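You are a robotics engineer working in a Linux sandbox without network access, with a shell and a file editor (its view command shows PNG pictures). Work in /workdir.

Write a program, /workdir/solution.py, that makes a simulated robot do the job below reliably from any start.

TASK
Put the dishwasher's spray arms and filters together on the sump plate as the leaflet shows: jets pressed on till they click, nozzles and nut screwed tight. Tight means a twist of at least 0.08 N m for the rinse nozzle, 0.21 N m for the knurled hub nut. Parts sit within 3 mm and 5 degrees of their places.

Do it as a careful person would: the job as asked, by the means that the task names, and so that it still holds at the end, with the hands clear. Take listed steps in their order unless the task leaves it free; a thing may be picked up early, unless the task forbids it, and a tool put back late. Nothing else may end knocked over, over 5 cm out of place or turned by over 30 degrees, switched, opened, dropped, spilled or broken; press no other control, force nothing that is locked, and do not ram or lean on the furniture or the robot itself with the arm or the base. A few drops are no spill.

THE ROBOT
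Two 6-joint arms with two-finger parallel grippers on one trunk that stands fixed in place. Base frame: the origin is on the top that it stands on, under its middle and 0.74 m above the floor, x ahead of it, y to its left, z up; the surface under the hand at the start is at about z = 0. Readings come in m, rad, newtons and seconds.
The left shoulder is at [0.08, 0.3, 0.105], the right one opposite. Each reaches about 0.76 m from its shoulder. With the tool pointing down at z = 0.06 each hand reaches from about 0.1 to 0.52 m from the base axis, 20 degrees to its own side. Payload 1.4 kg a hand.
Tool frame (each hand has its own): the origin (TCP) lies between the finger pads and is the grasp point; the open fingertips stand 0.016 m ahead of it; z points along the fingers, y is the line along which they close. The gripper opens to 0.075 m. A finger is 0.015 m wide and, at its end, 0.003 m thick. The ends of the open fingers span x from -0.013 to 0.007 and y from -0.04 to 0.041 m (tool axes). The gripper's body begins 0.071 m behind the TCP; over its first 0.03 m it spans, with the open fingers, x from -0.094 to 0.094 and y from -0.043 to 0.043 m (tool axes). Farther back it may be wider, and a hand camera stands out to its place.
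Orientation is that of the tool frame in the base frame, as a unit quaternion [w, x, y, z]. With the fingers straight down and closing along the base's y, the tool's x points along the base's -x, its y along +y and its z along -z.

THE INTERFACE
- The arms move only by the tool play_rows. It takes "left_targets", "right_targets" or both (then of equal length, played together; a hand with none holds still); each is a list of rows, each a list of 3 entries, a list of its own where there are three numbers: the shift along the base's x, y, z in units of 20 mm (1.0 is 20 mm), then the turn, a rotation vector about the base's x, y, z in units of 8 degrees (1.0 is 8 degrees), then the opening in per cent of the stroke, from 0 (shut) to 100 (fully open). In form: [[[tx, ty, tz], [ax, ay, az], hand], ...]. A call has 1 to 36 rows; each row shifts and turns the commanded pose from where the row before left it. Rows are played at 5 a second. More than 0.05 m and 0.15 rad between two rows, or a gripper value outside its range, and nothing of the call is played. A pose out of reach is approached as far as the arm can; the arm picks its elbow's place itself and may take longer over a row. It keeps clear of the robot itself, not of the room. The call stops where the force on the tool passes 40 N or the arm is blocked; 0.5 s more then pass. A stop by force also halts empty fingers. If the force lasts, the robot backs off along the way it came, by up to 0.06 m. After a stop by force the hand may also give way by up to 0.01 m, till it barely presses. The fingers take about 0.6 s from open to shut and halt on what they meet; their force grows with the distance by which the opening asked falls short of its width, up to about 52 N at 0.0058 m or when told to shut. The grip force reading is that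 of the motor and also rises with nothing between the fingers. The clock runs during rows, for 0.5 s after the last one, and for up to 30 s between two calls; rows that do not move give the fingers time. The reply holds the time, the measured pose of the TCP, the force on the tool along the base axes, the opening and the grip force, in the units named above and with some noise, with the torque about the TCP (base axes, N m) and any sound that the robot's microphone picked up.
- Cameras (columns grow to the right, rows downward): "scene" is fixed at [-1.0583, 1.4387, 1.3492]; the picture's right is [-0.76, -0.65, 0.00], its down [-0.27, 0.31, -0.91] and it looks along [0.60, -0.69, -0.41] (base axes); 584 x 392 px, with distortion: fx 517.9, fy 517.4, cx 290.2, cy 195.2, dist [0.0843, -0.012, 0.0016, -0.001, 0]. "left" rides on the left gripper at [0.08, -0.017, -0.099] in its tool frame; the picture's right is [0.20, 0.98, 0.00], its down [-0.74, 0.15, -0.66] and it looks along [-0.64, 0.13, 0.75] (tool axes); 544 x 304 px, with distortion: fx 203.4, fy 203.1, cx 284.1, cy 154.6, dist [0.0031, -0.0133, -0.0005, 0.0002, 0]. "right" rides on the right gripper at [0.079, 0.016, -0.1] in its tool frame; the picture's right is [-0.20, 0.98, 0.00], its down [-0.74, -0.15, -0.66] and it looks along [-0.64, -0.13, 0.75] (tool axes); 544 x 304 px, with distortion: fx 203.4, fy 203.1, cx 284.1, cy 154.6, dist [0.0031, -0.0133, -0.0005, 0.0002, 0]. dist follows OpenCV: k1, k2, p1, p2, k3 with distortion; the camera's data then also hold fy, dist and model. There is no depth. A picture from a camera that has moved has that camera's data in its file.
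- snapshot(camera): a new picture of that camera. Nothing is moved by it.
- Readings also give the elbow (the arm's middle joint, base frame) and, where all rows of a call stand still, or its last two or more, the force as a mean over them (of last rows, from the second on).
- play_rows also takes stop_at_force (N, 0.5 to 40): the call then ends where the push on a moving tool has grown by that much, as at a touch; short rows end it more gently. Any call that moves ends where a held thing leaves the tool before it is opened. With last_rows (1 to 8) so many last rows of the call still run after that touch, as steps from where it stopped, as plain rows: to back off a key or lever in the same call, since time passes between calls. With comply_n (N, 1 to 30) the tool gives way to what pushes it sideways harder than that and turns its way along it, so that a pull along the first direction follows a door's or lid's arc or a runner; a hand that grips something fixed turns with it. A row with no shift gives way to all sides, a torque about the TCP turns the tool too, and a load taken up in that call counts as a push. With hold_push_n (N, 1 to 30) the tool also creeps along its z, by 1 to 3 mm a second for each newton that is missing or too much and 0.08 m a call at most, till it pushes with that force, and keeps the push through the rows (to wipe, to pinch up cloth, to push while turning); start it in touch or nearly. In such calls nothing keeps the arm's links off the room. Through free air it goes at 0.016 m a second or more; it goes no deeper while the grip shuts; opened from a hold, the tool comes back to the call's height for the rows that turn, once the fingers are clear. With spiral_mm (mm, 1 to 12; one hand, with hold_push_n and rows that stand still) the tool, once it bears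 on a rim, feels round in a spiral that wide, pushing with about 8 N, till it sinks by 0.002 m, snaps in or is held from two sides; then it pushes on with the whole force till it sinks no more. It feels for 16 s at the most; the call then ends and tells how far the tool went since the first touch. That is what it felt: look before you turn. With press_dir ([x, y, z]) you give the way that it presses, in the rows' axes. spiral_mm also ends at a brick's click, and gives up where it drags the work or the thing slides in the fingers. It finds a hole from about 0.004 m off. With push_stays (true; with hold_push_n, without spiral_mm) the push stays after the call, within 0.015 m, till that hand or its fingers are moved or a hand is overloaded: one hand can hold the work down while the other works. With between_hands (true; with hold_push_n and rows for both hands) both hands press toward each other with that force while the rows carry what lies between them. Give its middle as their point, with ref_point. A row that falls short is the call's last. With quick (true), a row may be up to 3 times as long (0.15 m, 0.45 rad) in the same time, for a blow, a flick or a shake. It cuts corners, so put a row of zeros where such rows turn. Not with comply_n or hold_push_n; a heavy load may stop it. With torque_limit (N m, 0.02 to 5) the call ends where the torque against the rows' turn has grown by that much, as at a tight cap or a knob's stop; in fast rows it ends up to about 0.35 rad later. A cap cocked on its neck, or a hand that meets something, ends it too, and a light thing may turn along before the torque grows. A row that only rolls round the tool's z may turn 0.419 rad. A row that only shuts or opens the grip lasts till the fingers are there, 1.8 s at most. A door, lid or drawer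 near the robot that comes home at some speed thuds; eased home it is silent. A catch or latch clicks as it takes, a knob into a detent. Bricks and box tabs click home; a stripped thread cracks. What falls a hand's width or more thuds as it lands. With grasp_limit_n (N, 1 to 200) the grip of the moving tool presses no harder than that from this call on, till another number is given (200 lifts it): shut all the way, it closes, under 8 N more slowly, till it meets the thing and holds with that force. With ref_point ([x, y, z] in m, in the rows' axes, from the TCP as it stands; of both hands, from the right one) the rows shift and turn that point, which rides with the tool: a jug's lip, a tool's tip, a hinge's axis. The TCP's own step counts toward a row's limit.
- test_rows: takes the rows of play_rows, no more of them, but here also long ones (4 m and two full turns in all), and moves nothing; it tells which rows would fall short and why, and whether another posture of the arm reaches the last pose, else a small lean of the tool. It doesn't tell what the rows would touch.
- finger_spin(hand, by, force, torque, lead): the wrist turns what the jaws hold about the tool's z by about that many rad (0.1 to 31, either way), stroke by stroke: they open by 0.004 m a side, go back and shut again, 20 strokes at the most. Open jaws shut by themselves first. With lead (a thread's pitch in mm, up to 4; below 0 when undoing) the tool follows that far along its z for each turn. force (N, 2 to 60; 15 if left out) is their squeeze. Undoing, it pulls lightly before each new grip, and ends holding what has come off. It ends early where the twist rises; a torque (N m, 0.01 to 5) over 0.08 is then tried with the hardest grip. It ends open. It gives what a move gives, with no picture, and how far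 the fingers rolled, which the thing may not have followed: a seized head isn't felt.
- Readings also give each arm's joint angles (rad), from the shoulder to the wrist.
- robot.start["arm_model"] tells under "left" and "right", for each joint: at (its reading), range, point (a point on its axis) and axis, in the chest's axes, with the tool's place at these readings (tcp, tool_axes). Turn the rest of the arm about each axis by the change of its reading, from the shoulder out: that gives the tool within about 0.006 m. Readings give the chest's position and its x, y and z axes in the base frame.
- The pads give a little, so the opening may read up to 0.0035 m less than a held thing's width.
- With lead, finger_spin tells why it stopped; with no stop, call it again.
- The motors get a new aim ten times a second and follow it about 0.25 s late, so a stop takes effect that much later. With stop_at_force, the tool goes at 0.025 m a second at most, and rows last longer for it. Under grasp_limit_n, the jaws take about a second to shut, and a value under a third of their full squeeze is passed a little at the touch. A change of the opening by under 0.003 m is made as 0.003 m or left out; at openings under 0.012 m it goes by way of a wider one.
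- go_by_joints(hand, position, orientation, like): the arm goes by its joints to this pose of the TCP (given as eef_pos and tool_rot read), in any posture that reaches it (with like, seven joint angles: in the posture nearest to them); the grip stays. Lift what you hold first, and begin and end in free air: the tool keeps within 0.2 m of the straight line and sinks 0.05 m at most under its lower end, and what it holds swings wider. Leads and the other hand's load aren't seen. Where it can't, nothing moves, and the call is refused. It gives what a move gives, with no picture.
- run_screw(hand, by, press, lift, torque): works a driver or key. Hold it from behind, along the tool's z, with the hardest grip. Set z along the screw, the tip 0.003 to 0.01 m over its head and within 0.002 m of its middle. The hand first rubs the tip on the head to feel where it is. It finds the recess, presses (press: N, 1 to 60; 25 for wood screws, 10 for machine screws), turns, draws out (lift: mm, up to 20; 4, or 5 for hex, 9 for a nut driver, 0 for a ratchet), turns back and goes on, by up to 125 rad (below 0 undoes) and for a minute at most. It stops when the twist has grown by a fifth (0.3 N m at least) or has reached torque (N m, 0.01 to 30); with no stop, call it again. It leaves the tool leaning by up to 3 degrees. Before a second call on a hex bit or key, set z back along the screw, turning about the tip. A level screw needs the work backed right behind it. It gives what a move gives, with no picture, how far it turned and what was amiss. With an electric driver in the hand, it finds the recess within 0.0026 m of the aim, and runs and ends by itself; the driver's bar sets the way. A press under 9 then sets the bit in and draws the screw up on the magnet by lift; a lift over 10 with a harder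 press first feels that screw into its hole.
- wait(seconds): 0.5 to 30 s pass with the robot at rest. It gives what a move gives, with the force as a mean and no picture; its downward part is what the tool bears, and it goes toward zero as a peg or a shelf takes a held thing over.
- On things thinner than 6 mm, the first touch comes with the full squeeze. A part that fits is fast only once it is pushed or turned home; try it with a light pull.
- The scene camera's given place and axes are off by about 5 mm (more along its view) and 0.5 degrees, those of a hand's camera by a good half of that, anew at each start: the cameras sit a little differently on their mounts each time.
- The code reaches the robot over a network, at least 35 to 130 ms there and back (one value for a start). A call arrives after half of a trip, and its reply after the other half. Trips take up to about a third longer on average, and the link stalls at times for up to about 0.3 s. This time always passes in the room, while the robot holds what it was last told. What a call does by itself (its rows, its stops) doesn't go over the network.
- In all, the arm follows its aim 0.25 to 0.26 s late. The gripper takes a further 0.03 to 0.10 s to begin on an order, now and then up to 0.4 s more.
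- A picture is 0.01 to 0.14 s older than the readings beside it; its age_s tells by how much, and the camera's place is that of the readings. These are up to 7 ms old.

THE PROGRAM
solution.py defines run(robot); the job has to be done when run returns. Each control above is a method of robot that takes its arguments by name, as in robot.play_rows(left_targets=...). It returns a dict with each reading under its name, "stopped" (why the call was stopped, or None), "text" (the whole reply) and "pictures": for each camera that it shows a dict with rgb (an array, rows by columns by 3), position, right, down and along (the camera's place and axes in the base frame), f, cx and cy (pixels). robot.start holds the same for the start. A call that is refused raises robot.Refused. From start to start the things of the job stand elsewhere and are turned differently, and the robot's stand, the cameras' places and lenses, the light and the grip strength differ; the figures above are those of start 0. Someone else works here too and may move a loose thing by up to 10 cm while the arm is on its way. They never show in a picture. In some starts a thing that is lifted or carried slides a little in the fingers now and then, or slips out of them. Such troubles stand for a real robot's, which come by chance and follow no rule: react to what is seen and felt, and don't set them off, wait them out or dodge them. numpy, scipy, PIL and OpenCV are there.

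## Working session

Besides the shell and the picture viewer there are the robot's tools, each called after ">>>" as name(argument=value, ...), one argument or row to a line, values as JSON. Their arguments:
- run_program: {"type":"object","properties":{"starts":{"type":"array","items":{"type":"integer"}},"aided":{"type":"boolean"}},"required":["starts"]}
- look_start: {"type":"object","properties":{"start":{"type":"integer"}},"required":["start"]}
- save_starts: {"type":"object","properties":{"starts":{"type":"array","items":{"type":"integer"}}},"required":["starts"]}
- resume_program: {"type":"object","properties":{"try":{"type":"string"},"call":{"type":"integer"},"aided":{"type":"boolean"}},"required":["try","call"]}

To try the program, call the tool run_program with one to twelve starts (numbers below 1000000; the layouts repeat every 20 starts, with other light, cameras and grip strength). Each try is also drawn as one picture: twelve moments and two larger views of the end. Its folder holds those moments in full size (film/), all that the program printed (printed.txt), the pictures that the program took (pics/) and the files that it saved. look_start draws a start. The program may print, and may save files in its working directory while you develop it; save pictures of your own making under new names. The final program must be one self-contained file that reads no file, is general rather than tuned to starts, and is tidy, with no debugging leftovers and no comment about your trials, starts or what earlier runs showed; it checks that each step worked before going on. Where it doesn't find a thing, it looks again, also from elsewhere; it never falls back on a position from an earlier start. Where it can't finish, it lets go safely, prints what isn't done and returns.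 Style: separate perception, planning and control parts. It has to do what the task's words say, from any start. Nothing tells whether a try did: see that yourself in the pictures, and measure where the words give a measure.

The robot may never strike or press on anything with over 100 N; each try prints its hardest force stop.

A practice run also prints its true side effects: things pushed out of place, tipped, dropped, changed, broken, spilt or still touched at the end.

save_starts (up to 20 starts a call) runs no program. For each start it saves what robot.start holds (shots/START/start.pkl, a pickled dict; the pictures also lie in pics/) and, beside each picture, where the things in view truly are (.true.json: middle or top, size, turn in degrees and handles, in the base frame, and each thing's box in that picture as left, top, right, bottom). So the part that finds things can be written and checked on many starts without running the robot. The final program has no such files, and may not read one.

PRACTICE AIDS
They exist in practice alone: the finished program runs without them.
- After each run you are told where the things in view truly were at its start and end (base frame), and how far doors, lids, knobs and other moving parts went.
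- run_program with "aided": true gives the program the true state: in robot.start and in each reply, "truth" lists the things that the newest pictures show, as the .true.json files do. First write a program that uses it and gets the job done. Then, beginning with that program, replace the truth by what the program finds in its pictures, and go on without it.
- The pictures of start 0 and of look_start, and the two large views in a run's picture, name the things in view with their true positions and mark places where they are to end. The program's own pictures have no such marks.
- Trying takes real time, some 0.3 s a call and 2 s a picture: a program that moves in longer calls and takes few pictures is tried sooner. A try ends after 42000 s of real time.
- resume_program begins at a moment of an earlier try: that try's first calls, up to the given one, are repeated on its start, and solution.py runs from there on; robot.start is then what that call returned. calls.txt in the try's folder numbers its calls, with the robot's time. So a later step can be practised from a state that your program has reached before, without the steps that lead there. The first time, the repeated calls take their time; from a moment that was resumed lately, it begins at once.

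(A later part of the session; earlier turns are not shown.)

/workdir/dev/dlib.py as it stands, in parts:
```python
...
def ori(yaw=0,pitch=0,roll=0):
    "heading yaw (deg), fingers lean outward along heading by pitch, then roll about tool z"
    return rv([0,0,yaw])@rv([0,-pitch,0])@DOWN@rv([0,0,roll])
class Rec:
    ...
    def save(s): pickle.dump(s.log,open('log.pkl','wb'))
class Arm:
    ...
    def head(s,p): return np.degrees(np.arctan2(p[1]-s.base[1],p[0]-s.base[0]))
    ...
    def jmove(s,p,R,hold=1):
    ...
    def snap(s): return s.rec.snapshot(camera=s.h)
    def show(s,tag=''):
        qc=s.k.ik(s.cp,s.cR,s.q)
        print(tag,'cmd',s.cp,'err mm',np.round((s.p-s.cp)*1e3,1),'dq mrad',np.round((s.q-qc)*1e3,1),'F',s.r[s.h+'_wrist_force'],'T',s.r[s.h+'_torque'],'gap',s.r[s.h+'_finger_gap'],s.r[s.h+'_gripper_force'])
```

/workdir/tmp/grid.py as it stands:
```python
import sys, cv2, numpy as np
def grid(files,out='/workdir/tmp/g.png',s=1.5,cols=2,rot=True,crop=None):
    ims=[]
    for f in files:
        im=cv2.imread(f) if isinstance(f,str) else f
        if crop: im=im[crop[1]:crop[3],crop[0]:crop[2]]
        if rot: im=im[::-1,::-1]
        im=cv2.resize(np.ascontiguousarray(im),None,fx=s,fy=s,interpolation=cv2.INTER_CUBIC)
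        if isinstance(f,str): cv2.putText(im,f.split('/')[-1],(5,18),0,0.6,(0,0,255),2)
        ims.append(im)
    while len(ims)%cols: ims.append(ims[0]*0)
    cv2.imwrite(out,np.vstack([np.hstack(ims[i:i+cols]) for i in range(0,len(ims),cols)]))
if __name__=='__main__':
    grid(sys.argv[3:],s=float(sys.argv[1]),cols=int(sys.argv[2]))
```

View /workdir/tmp/g.png

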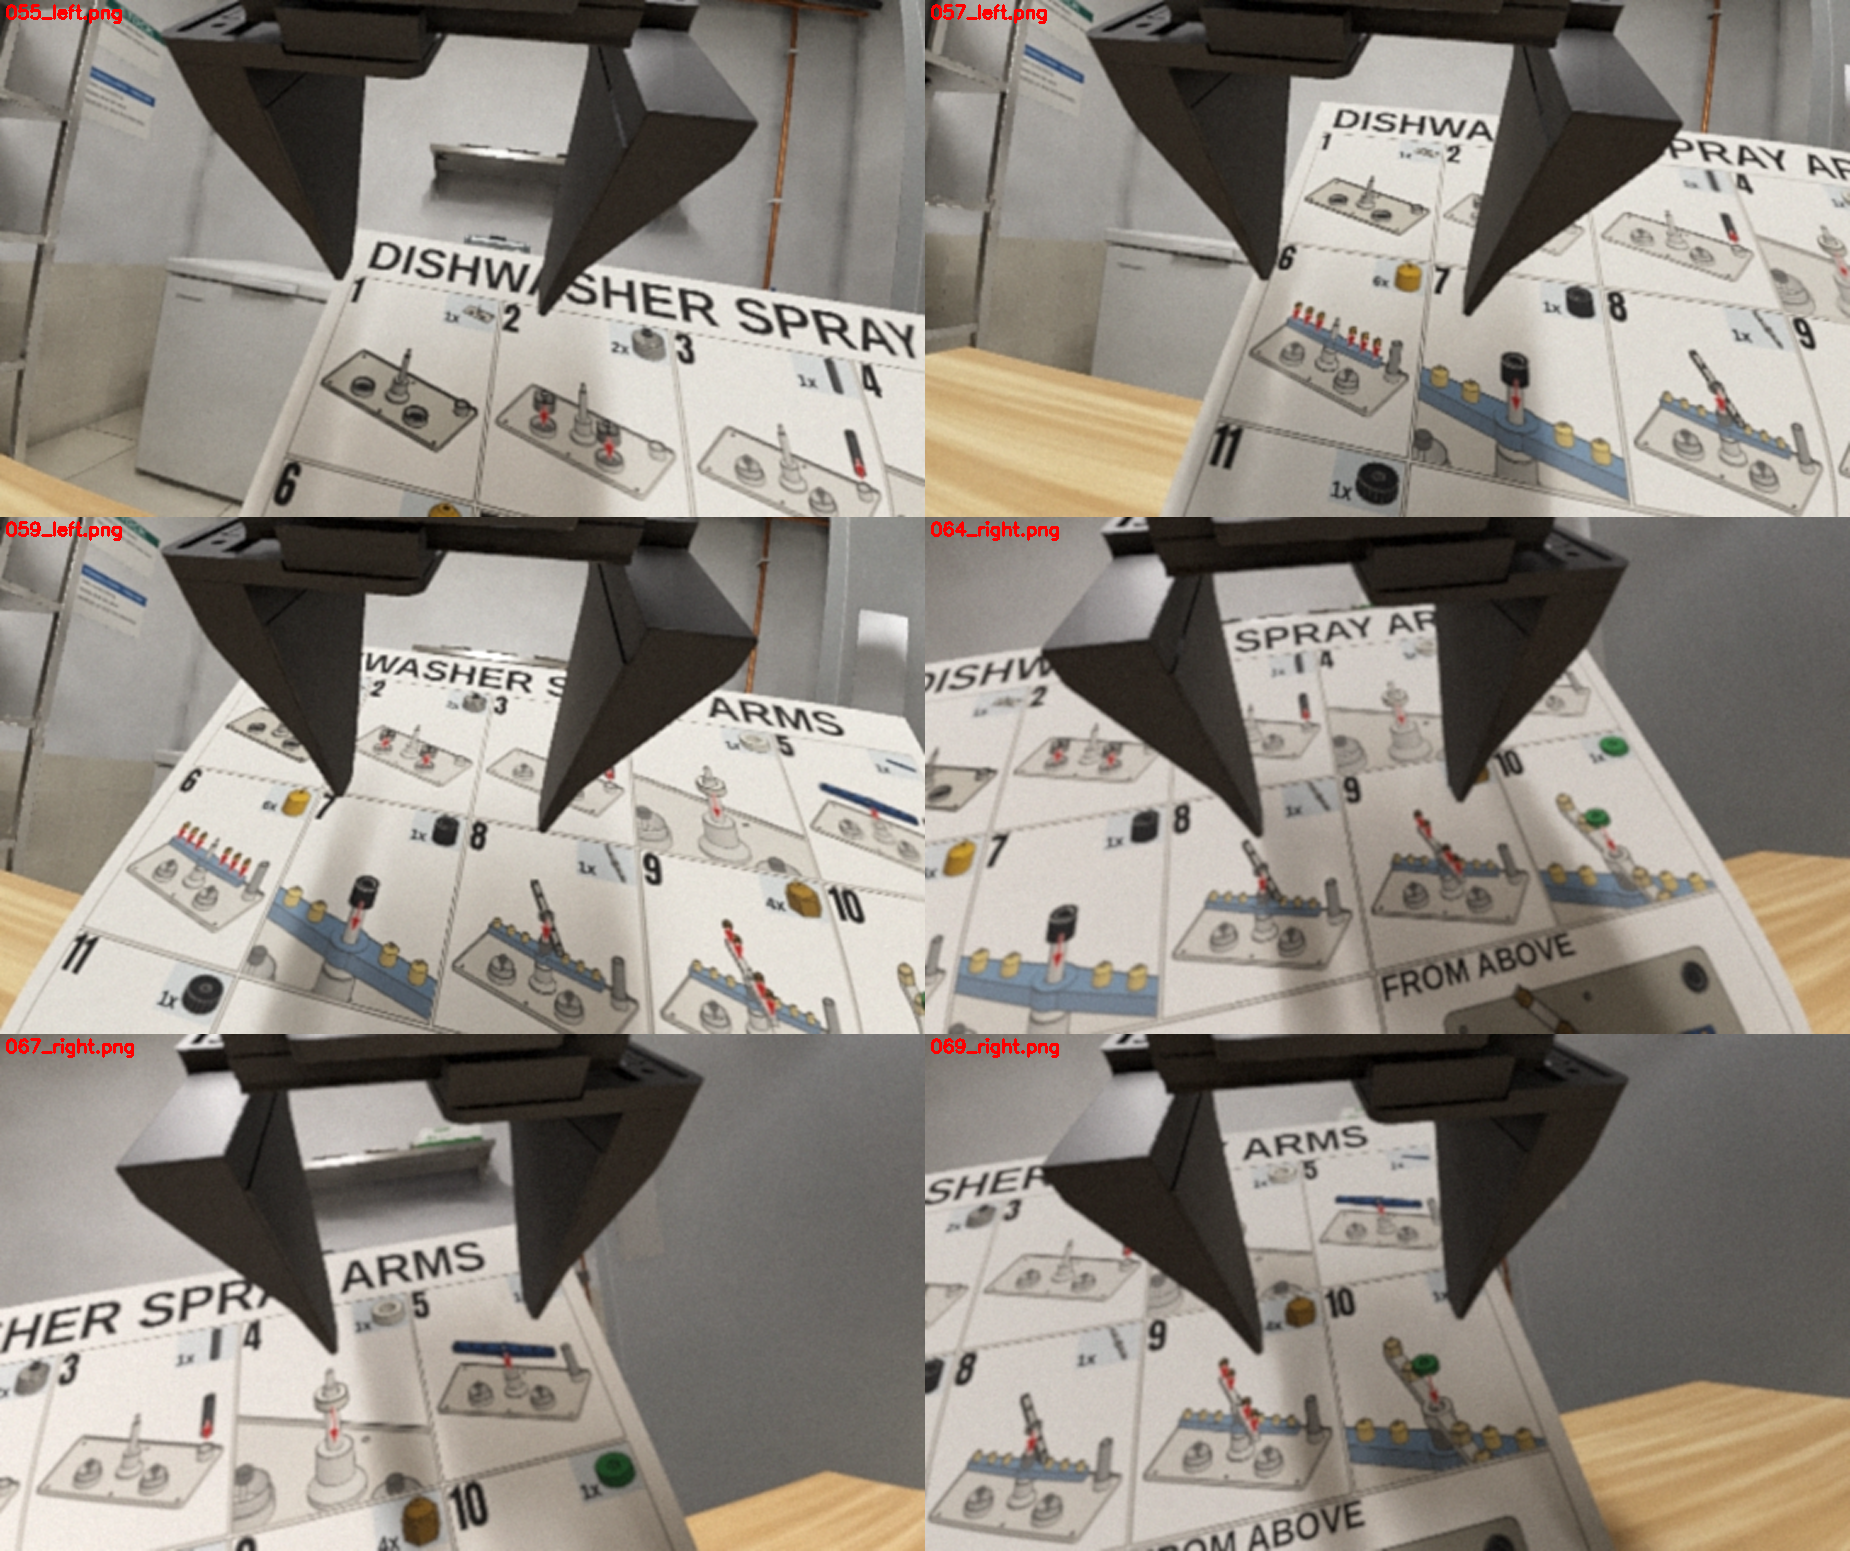

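```bash
cd /workdir; cat > solution.py <<'E'
import sys; sys.path.insert(0,'/workdir/dev')
from dlib import *
def run(robot):
    rec=Rec(robot); L=Arm(rec,'left'); R=Arm(rec,'right')
    def go(A,p,pitch,roll=0,snap=True):
        if A.jmove(p,ori(A.head(p),pitch,roll),hold=2):
            if snap: A.show('v'); A.snap()
    try:
        go(L,[0.33,0.3,0.15],5)
        go(L,[0.30,0.34,0.06],30)
        go(L,[0.40,0.35,0.06],30)
        go(L,[0.38,0.34,0.05],0)
        go(L,[0.45,0.345,0.08],0)
        go(L,[0.45,0.345,0.09],25)
        go(L,[0.38,0.23,0.06],0,0)
        go(L,[0.30,0.23,0.06],0,0)
        go(L,[0.35,0.23,0.09],0,-80)
        go(L,[0.35,0.23,0.09],0,0,False)
        go(L,[0.35,0.23,0.09],0,80)
        go(L,[0.33,0.2,0.15],10)
        for A,sg in ((L,1),(R,-1)):
            if A is R:
                go(R,[0.33,-0.3,0.15],5)
                go(R,[0.30,-0.37,0.06],30)
                go(R,[0.35,-0.36,0.05],0)
                go(R,[0.38,-0.33,0.075],25)
                go(R,[0.40,-0.33,0.13],10,0,False)
                go(R,[0.45,-0.38,0.14],15)
                go(R,[0.36,-0.26,0.12],0,0,False)
                go(R,[0.37,-0.26,0.06],0,0)
                go(R,[0.30,-0.26,0.06],0,0)
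                go(R,[0.33,-0.25,0.10],0,80)
                go(R,[0.33,-0.2,0.15],10)
            c=np.array([0.32,-0.02,0])
            for d,pitch,roll in (((0,0.1,0.17),10,0),((0,0.06,0.18),15,0),((0,0,0.18),15,0),((0,0,0.18),30,0),((0,0,0.185),15,45),((0,0,0.185),15,-45),((0.03,-0.03,0.20),25,0),((0.0,0,0.25),30,0),((-0.06,0,0.18),10,0),((-0.06,0.07,0.17),5,0),((-0.05,0.08,0.07),0,0),((-0.05,0.08,0.07),20,0),((0.0,0.08,0.09),0,30),((0.05,0.11,0.07),0,0),((0,0.13,0.12),0,0)):
                go(A,c+np.array(d)*[1,sg,1],pitch,roll*sg)
            go(A,[0.33,0.3*sg,0.15],5,0,False)
    finally: rec.save()
E
```

```text
(no output)
```

>>> run_program(
  starts=[1],
  aided=true,
)

```text
start 1: the program ran to its end; ended at 109 s after 105 calls; force stops 0; side effects: none; picture: runs/005_start1/film.png
truly, at the start (base frame, m): sump plate middle [0.32, -0.02, 0.07], turned -90.0 degrees; filter cup middle [0.45, 0.345, 0.025], turned -90.0 degrees; filter cup middle [0.445, -0.335, 0.025], turned -90.0 degrees; overflow pipe middle [0.445, -0.402, 0.051], turned -90.0 degrees; bearing bush middle [0.388, 0.368, 0.01], turned -90.0 degrees; wash arm middle [0.35, 0.228, 0.017], turned 0.0 degrees; spacer sleeve middle [0.377, 0.276, 0.016], turned 1.0 degrees; rinse arm middle [0.35, -0.265, 0.015], turned 0.0 degrees; top collar middle [0.342, -0.317, 0.008], turned -54.0 degrees; knurled hub nut middle [0.36, -0.404, 0.012], turned -90.0 degrees; wash jet middle [0.242, 0.37, 0.013], turned -90.0 degrees; wash jet middle [0.242, 0.315, 0.013], turned -90.0 degrees; wash jet middle [0.288, 0.37, 0.013], turned -90.0 degrees; wash jet middle [0.288, 0.315, 0.013], turned -90.0 degrees; wash jet middle [0.334, 0.37, 0.013], turned -90.0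 degrees; wash jet middle [0.334, 0.315, 0.013], turned -90.0 degrees
truly, at the end (base frame, m): sump plate middle [0.325, -0.014, 0.07], turned -90.0 degrees; filter cup middle [0.45, 0.345, 0.025], turned -90.0 degrees; filter cup middle [0.445, -0.335, 0.025], turned -90.0 degrees; overflow pipe middle [0.445, -0.402, 0.051], turned -90.0 degrees; bearing bush middle [0.388, 0.368, 0.01], turned -90.0 degrees; wash arm middle [0.35, 0.228, 0.017], turned 0.0 degrees; spacer sleeve middle [0.377, 0.276, 0.016], turned 1.0 degrees; rinse arm middle [0.35, -0.265, 0.015], turned 0.0 degrees; top collar middle [0.342, -0.317, 0.008], turned -54.0 degrees; knurled hub nut middle [0.36, -0.404, 0.012], turned -90.0 degrees; wash jet middle [0.242, 0.37, 0.013], turned -90.0 degrees; wash jet middle [0.242, 0.315, 0.013], turned -90.0 degrees; wash jet middle [0.288, 0.37, 0.013], turned -90.0 degrees; wash jet middle [0.288, 0.315, 0.013], turned -90.0 degrees; wash jet middle [0.334, 0.37, 0.013], turned -90.0 degrees; wash jet middle [0.334, 0.315, 0.013], turned -90.0 degrees
v cmd [ 0.33 -0.25  0.1 ] err mm [-0.9  1.1 -2.7] dq mrad [ 4.3  8.5  2.  -2.2 -1.7 -6.8] F [0.7, -0.2, -1.1] T [0.03, -0.05, 0.03] gap 0.075 0.1
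v cmd [ 0.33 -0.2   0.15] err mm [-0.5 -1.3 -0.8] dq mrad [-3.7 -2.8  6.7 -2.1  0.3  3.1] F [-1.3, -1.5, -1.5] T [0.02, -0.01, -0.02] gap 0.075 0.0
v cmd [ 0.32 -0.12  0.17] err mm [-0.5 -2.2  2.9] dq mrad [-3.5 -8.1 -2.7  4.6  2.3  0.1] F [-2.3, -1.4, -1.9] T [0.0, -0.03, 0.02] gap 0.075 0.2
v cmd [ 0.32 -0.08  0.18] err mm [-2.4 -3.2  2.1] dq mrad [-4.2 -7.9  1.1 11.9 -1.7  0.1] F [-1.2, -1.3, -1.3] T [0.02, 0.04, 0.02] gap 0.075 0.1
v cmd [ 0.32 -0.02  0.18] err mm [-0.5 -2.   1.8] dq mrad [ -3.4 -10.7  10.7  -2.9  -1.7   3.1] F [-0.2, -1.3, -1.1] T [0.03, 0.0, -0.04] gap 0.075 0.0
v cmd [ 0.32 -0.02  0.18] err mm [ 1.6 -0.2 -0.7] dq mrad [-2.4  7.3 -7.1  4.7  2.3  3.1] F [1.7, 2.4, 1.1] T [-0.02, -0.04, -0.04] gap 0.075 0.0
v cmd [ 0.32  -0.02   0.185] err mm [-0.2 -0.8  0.9] dq mrad [-4.5 -6.1  3.8 -0.5 -4.5  2.2] F [-0.8, -2.1, -1.6] T [0.04, 0.01, 0.0] gap 0.075 0.1
v cmd [ 0.32  -0.02   0.185] err mm [-1.3 -0.2  0. ] dq mrad [ 3.7 -4.   5.6 -0.4  3.  -1. ] F [-0.8, 0.9, 0.6] T [-0.06, -0.03, 0.03] gap 0.075 0.1
v cmd [0.35 0.01 0.2 ] err mm [-1.  -1.5  1.8] dq mrad [-1.7 -1.3 -6.3 11.3  0.3  9.1] F [-0.4, 0.2, 0.4] T [-0.02, 0.03, -0.01] gap 0.075 0.1
v cmd [ 0.32 -0.02  0.25] err mm [4.8 2.5 2.5] dq mrad [ -5.4  20.4 -33.9   8.4   0.3   7.1] F [2.0, 0.8, 1.5] T [0.03, -0.03, -0.02] gap 0.075 0.0
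v cmd [ 0.26 -0.02  0.18] err mm [1.6 0.1 5.6] dq mrad [ -4.5  -8.9 -11.5   1.2  -3.7  -1.9] F [0.9, 1.1, 1.3] T [0.0, -0.03, 0.01] gap 0.075 0.1
v cmd [ 0.26 -0.09  0.17] err mm [ 1.2  1.5 -1.2] dq mrad [ 0.2  7.5 -3.6 -4.3 -1.7  0.1] F [1.9, 2.3, 1.6] T [0.0, -0.05, 0.01] gap 0.075 0.2
v cmd [ 0.27 -0.1   0.07] err mm [0.9 0.8 2.7] dq mrad [ 0.  -6.  -3.2  0.4 -1.7  0.1] F [0.4, 0.2, 0.4] T [0.03, -0.02, 0.02] gap 0.075 0.0
v cmd [ 0.27 -0.1   0.07] err mm [ 0.3  0.7 -0.6] dq mrad [  0.   10.9 -10.6  10.    2.3   5.1] F [1.6, 1.8, 0.7] T [-0.01, 0.0, -0.02] gap 0.075 0.1
v cmd [ 0.32 -0.1   0.09] err mm [-2.7 -0.5  0.5] dq mrad [  3.3 -14.   15.1  -6.8  -1.7   4.7] F [-2.0, -1.7, -0.3] T [0.03, -0.02, -0.01] gap 0.075 0.1
v cmd [ 0.37 -0.13  0.07] err mm [-3.8 -0.7  3.3] dq mrad [  2.4 -18.6  14.    0.9  -3.7  -9.9] F [-2.9, -1.2, -0.9] T [0.02, 0.02, 0.0] gap 0.075 0.0
v cmd [ 0.32 -0.15  0.12] err mm [ 2.6 -0.5 -2. ] dq mrad [-8.3  6.9  1.1 -7.7 -3.7  0.1] F [2.4, 1.3, 0.8] T [0.04, 0.01, 0.01] gap 0.075 0.0
```

```bash
cd /workdir/runs/005_start1; python3 - <<'E'
import pickle
log=pickle.load(open('log.pkl','rb'))
last=None
for i,(n,k,r) in enumerate(log):
    t=[x for x in r.get('truth',{}) if x['name']=='sump plate'] if isinstance(r.get('truth'),list) else [x for x in r['truth']['things'] if x['name']=='sump plate']
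    if t and t[0]['centre']!=last: print(i,n,t[0]['centre'],t[0]['yaw'],log[i-1][2].get('right_eef_pos'),log[i-1][2].get('left_eef_pos')); last=t[0]['centre']
print(log[2][2]['truth'])
E
cd pics; ls *.png | tr '\n' ' '; python3 /workdir/tmp/grid.py 1.7 2 $(ls *.png | grep -v 000_ | head -8)
```

```text
0 start [0.32, -0.02, 0.07] -90.0 [0.3297, -0.3006, 0.1473] [0.329, 0.3005, 0.1484]
50 play_rows [0.324, -0.02, 0.073] -90.0 None None
52 play_rows [0.325, -0.014, 0.07] -90.0 None None
[{'name': 'sump plate', 'centre': [0.32, -0.02, 0.07], 'size': [0.32, 0.17, 0.139], 'yaw': -90.0, 'tilt': 0, 'foot_top_z': [0.0, 0.139]}, {'name': 'filter cup', 'centre': [0.45, 0.345, 0.025], 'size': [0.045, 0.045, 0.042], 'yaw': -90.0, 'tilt': 0, 'foot_top_z': [0.004, 0.046]}, {'name': 'filter cup', 'centre': [0.445, -0.335, 0.025], 'size': [0.045, 0.045, 0.042], 'yaw': -90.0, 'tilt': 0, 'foot_top_z': [0.004, 0.046]}, {'name': 'overflow pipe', 'centre': [0.445, -0.402, 0.051], 'size': [0.024, 0.024, 0.093], 'yaw': -90.0, 'tilt': 0, 'foot_top_z': [0.004, 0.097]}, {'name': 'bearing bush', 'centre': [0.388, 0.368, 0.01], 'size': [0.032, 0.03, 0.012], 'yaw': -90.0, 'tilt': 0, 'foot_top_z': [0.004, 0.016]}, {'name': 'wash arm', 'centre': [0.35, 0.228, 0.017], 'size': [0.25, 0.038, 0.026], 'yaw': 0.0, 'tilt': 0, 'foot_top_z': [0.004, 0.03]}, {'name': 'spacer sleeve', 'centre': [0.377, 0.276, 0.016], 'size': [0.026, 0.025, 0.024], 'yaw': 1.0, 'tilt': 0, 'foot_top_z': [0.004, 0.028]}, {'name': 'rinse arm', 'centre': [0.35, -0.265, 0.015], 'size': [0.236, 0.029, 0.022], 'yaw': 0.0, 'tilt': 0, 'foot_top_z': [0.004, 0.026]}, {'name': 'top collar', 'centre': [0.342, -0.317, 0.008], 'size': [0.028, 0.027, 0.008], 'yaw': -54.0, 'tilt': 0, 'foot_top_z': [0.004, 0.012]}, {'name': 'knurled hub nut', 'centre':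 [0.36, -0.404, 0.012], 'size': [0.032, 0.03, 0.016], 'yaw': -90.0, 'tilt': 0, 'foot_top_z': [0.004, 0.02]}, {'name': 'wash jet', 'centre': [0.242, 0.37, 0.013], 'size': [0.016, 0.016, 0.017], 'yaw': -90.0, 'tilt': 0, 'foot_top_z': [0.004, 0.021]}, {'name': 'wash jet', 'centre': [0.242, 0.315, 0.013], 'size': [0.016, 0.016, 0.017], 'yaw': -90.0, 'tilt': 0, 'foot_top_z': [0.004, 0.021]}, {'name': 'wash jet', 'centre': [0.288, 0.37, 0.013], 'size': [0.016, 0.016, 0.017], 'yaw': -90.0, 'tilt': 0, 'foot_top_z': [0.004, 0.021]}, {'name': 'wash jet', 'centre': [0.288, 0.315, 0.013], 'size': [0.016, 0.016, 0.017], 'yaw': -90.0, 'tilt': 0, 'foot_top_z': [0.004, 0.021]}, {'name': 'wash jet', 'centre': [0.334, 0.37, 0.013], 'size': [0.016, 0.016, 0.017], 'yaw': -90.0, 'tilt': 0, 'foot_top_z': [0.004, 0.021]}, {'name': 'wash jet', 'centre': [0.334, 0.315, 0.013], 'size': [0.016, 0.016, 0.017], 'yaw': -90.0, 'tilt': 0, 'foot_top_z': [0.004, 0.021]}]
000_left.png 000_right.png 000_scene.png 002_left.png 004_left.png 007_left.png 009_left.png 011_left.png 014_left.png 016_left.png 018_left.png 021_left.png 025_left.png 027_left.png 029_left.png 032_left.png 034_left.png 036_left.png 039_left.png 041_left.png 044_left.png 046_left.png 048_left.png 050_left.png 053_left.png 055_left.png 057_left.png 060_left.png 062_left.png 066_right.png 068_right.png 070_right.png 073_right.png 076_right.png 080_right.png 082_right.png 085_right.png 087_right.png 090_right.png 092_right.png 094_right.png 096_right.png 099_right.png 101_right.png 104_right.png 106_right.png 108_right.png 110_right.png 113_right.png 115_right.png 117_right.png 120_right.png 122_right.png 
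```

View /workdir/tmp/g.png

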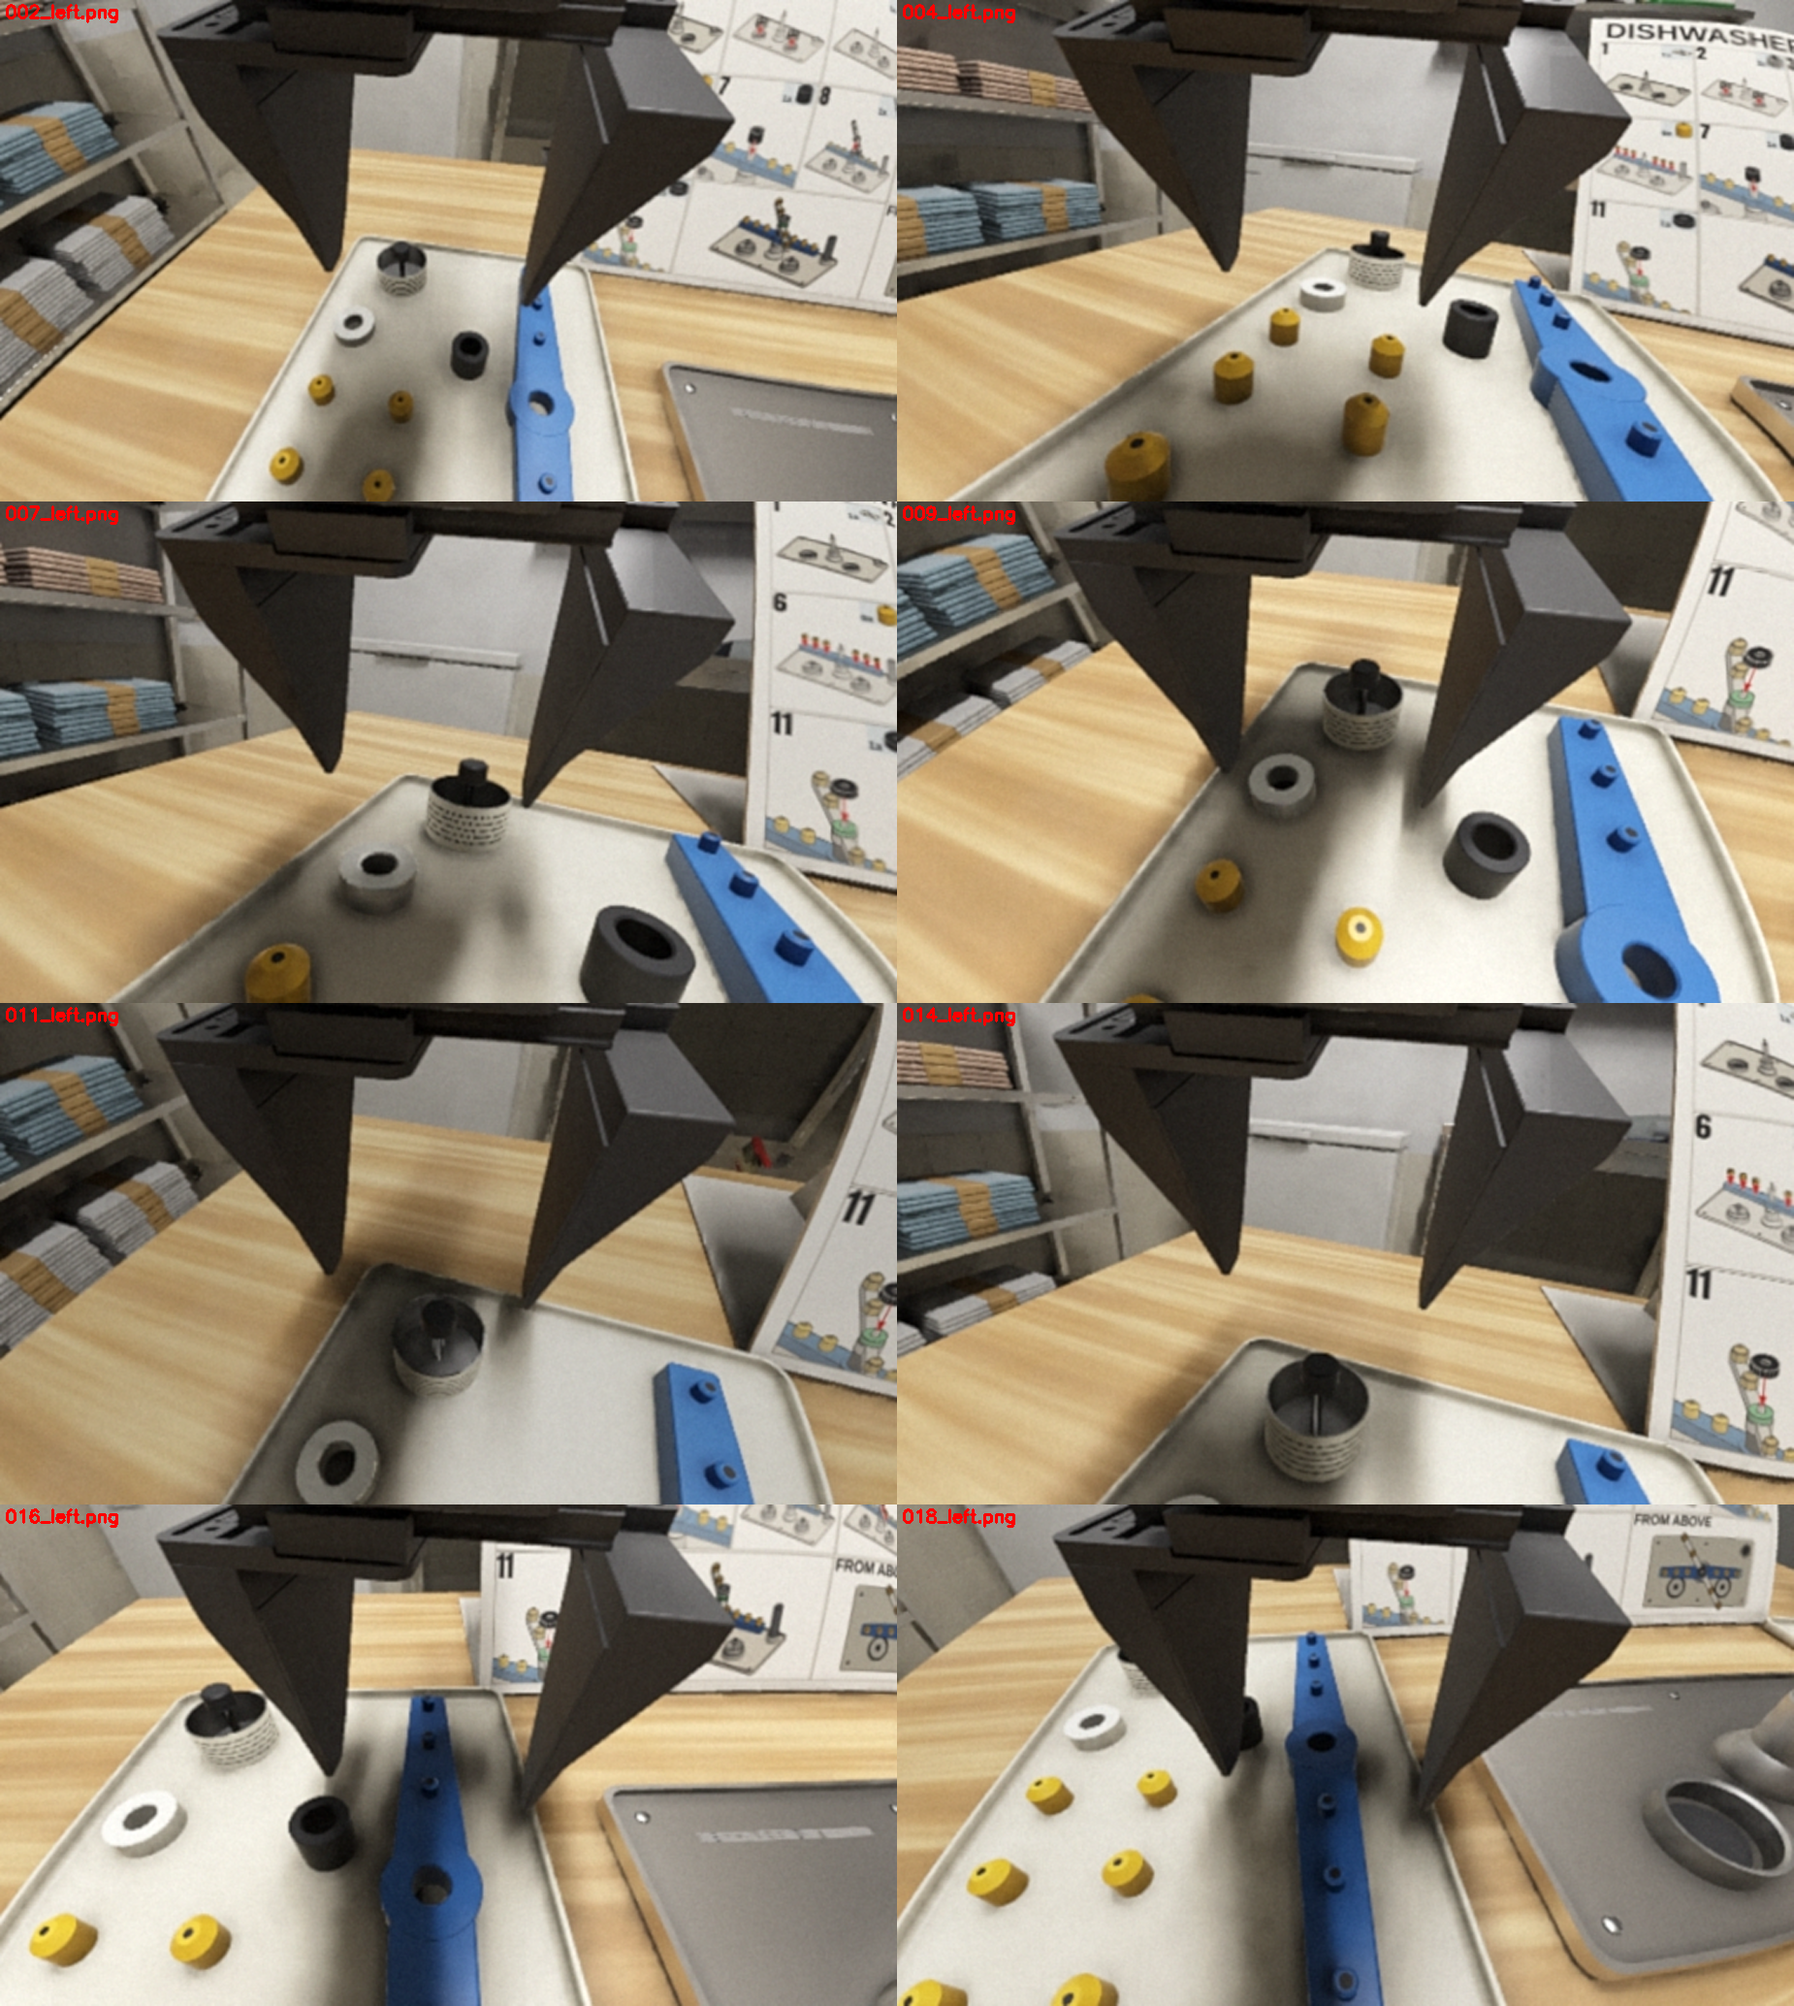

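```bash
cd /workdir/runs/005_start1/pics; python3 /workdir/tmp/grid.py 1.7 2 029_left.png 034_left.png 039_left.png 050_left.png 053_left.png 057_left.png 068_right.png 073_right.png
```

```text
(no output)
```

View /workdir/tmp/g.png

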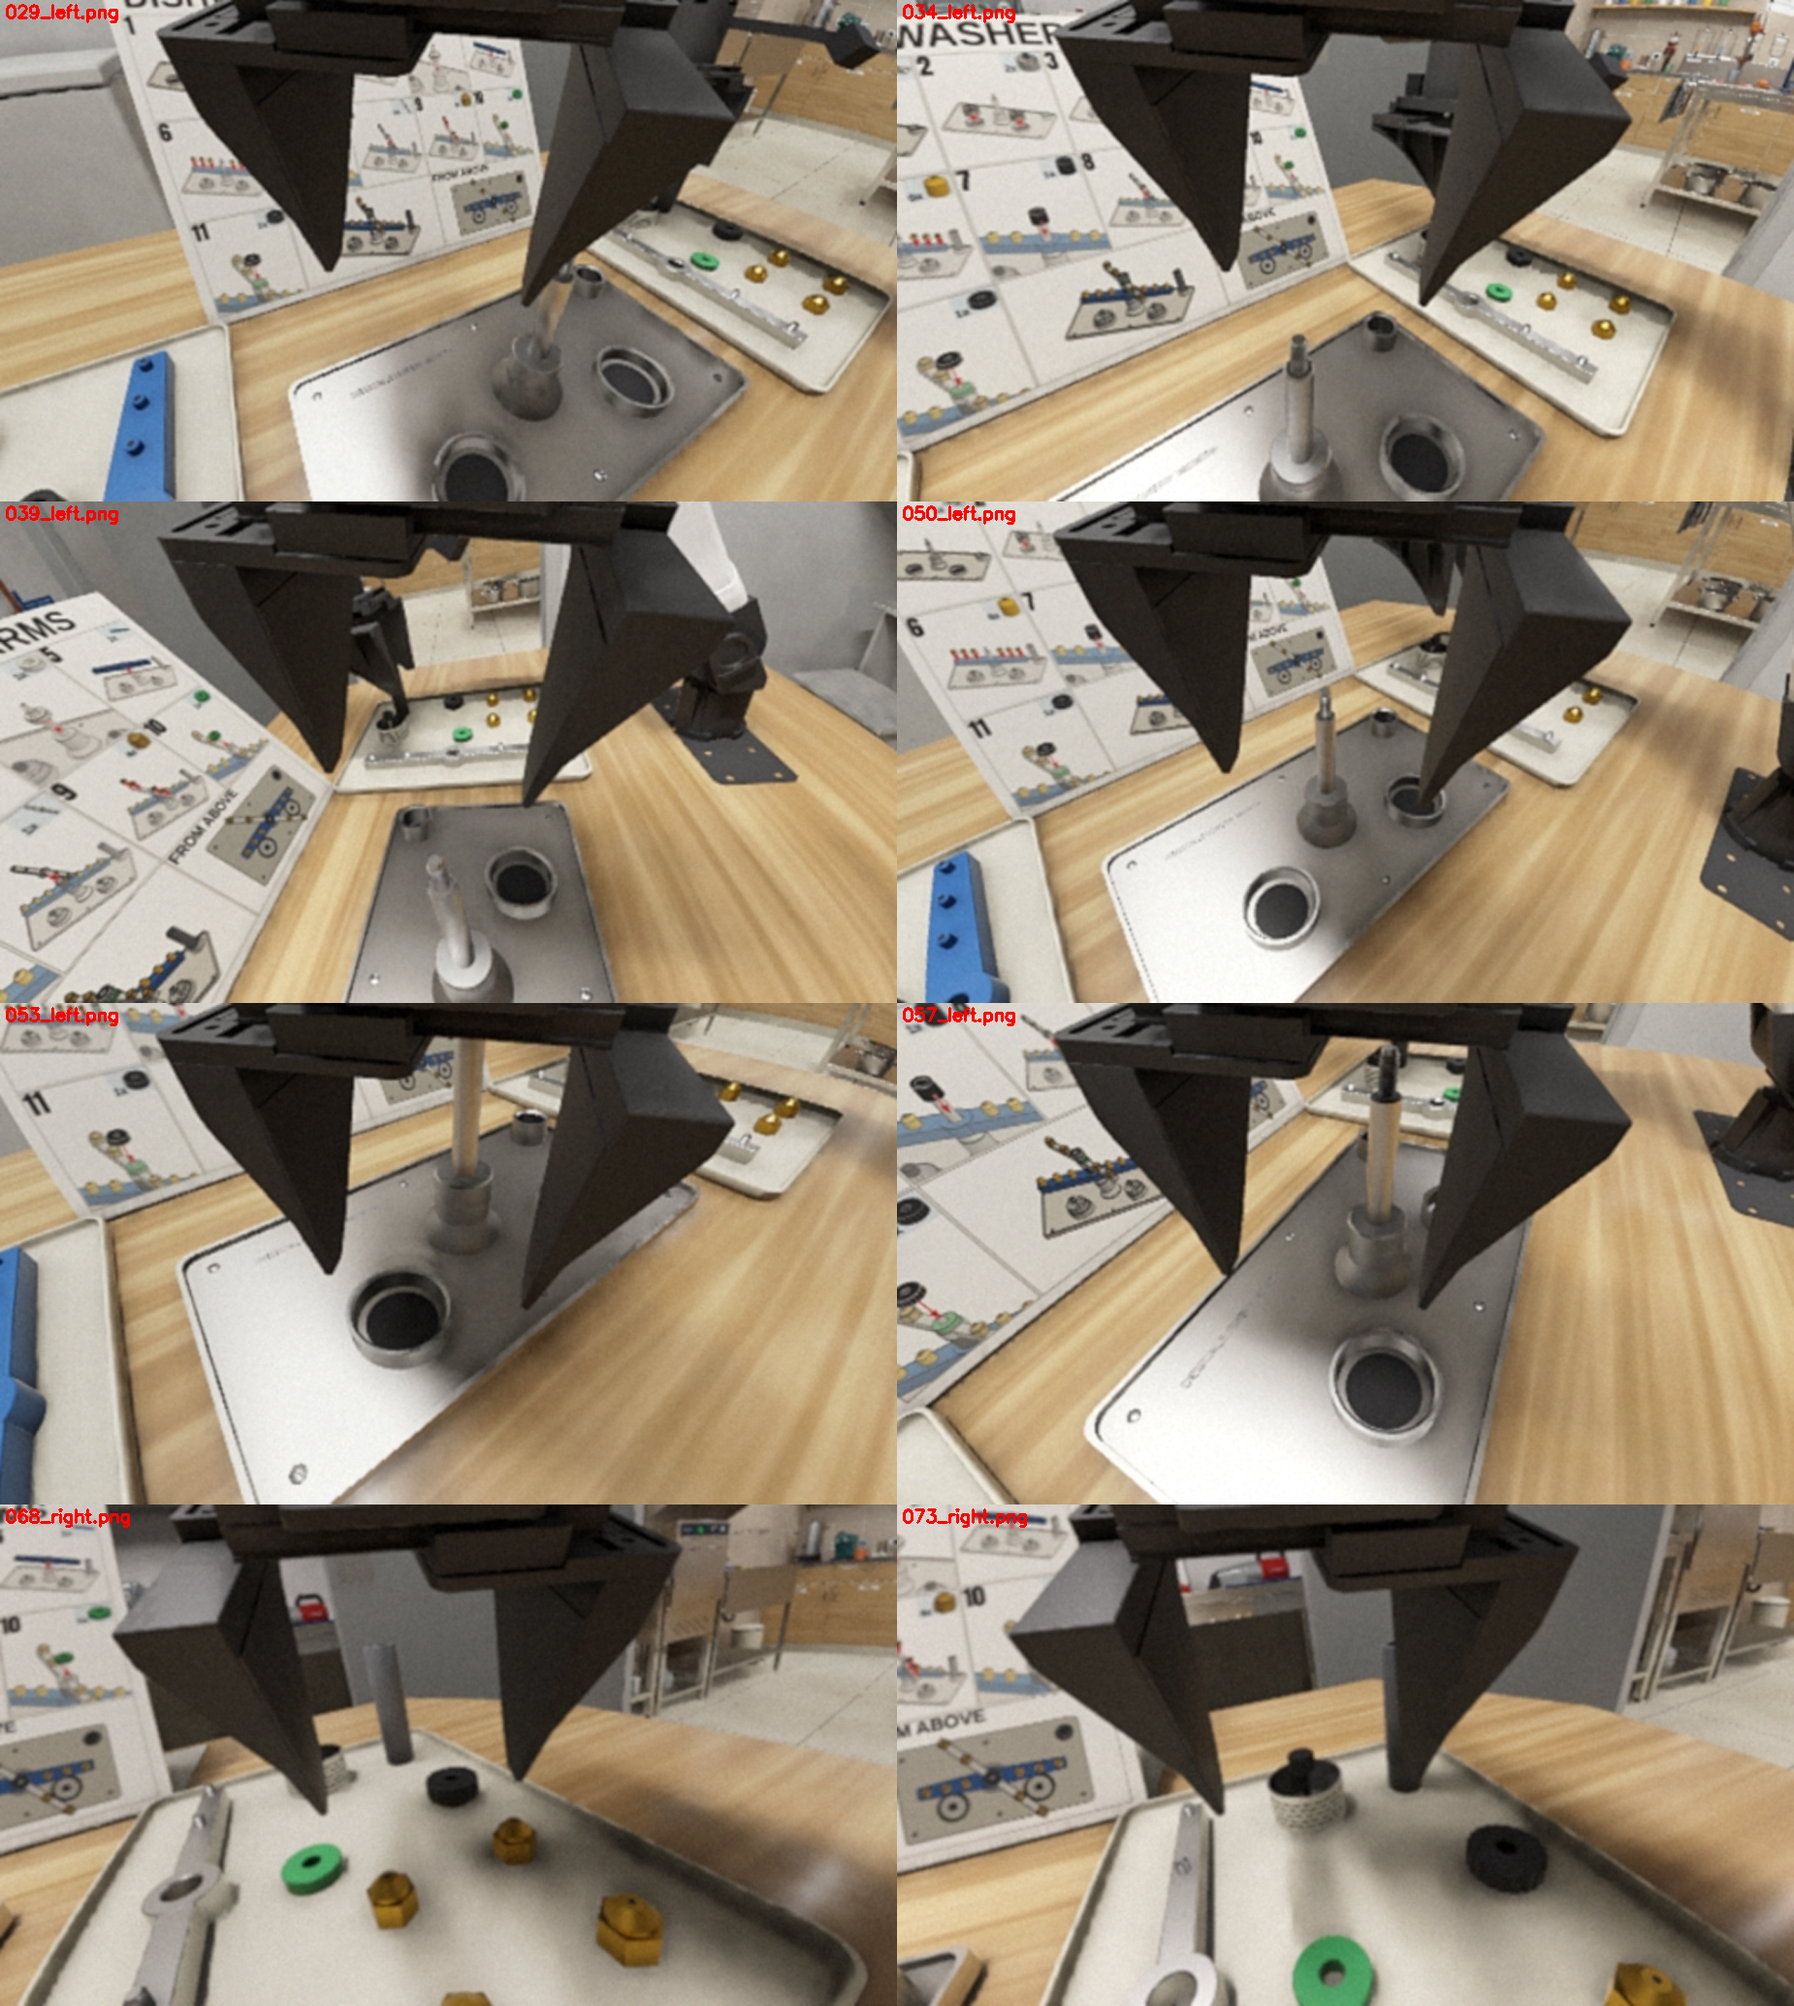

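```bash
cd /workdir; python3 - <<'E'
import sys; sys.path.insert(0,'tmp')
from grid import *
fs=[]
for i in range(20):
    im=cv2.imread(f'shots/{i}/pics/000_right.png')[:230,60:520][::-1,::-1].copy(); cv2.putText(im,str(i),(5,18),0,0.6,(0,0,255),2); fs.append(im)
    out=[]
    for c in ('left','right'):
        g=cv2.imread(f'shots/{i}/pics/000_{c}.png',0).astype(np.float32)
        a=np.percentile(np.abs(cv2.Sobel(g,-1,1,0)),99.7)/np.percentile(np.abs(cv2.Sobel(cv2.GaussianBlur(g,(0,0),2),-1,1,0)),99.7)
        n=np.median(np.abs(g-cv2.GaussianBlur(g,(0,0),1.5)))
        out+=[round(float(a),2),round(float(n),2)]
    print(i,out,end='; ')
grid(fs,s=1,cols=4,rot=False)
E
```

```text
0 [2.28, 1.31, 2.59, 1.67]; 1 [2.05, 1.78, 2.03, 1.66]; 2 [1.81, 1.46, 2.12, 1.75]; 3 [2.12, 1.75, 2.65, 2.15]; 4 [2.02, 1.41, 1.94, 1.75]; 5 [2.18, 1.21, 2.38, 1.36]; 6 [1.98, 1.87, 2.41, 1.48]; 7 [2.06, 1.54, 2.62, 1.15]; 8 [2.14, 1.84, 2.25, 1.19]; 9 [2.14, 1.2, 2.57, 2.01]; 10 [2.15, 1.96, 2.59, 1.77]; 11 [2.35, 1.47, 2.17, 1.31]; 12 [2.17, 2.12, 2.36, 1.24]; 13 [2.23, 1.19, 1.93, 1.22]; 14 [1.8, 1.24, 2.02, 0.99]; 15 [2.29, 1.31, 2.05, 1.64]; 16 [1.88, 1.15, 2.09, 0.91]; 17 [2.08, 1.64, 2.06, 1.06]; 18 [2.12, 1.59, 1.76, 1.27]; 19 [1.84, 1.26, 2.36, 1.78]; 
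```

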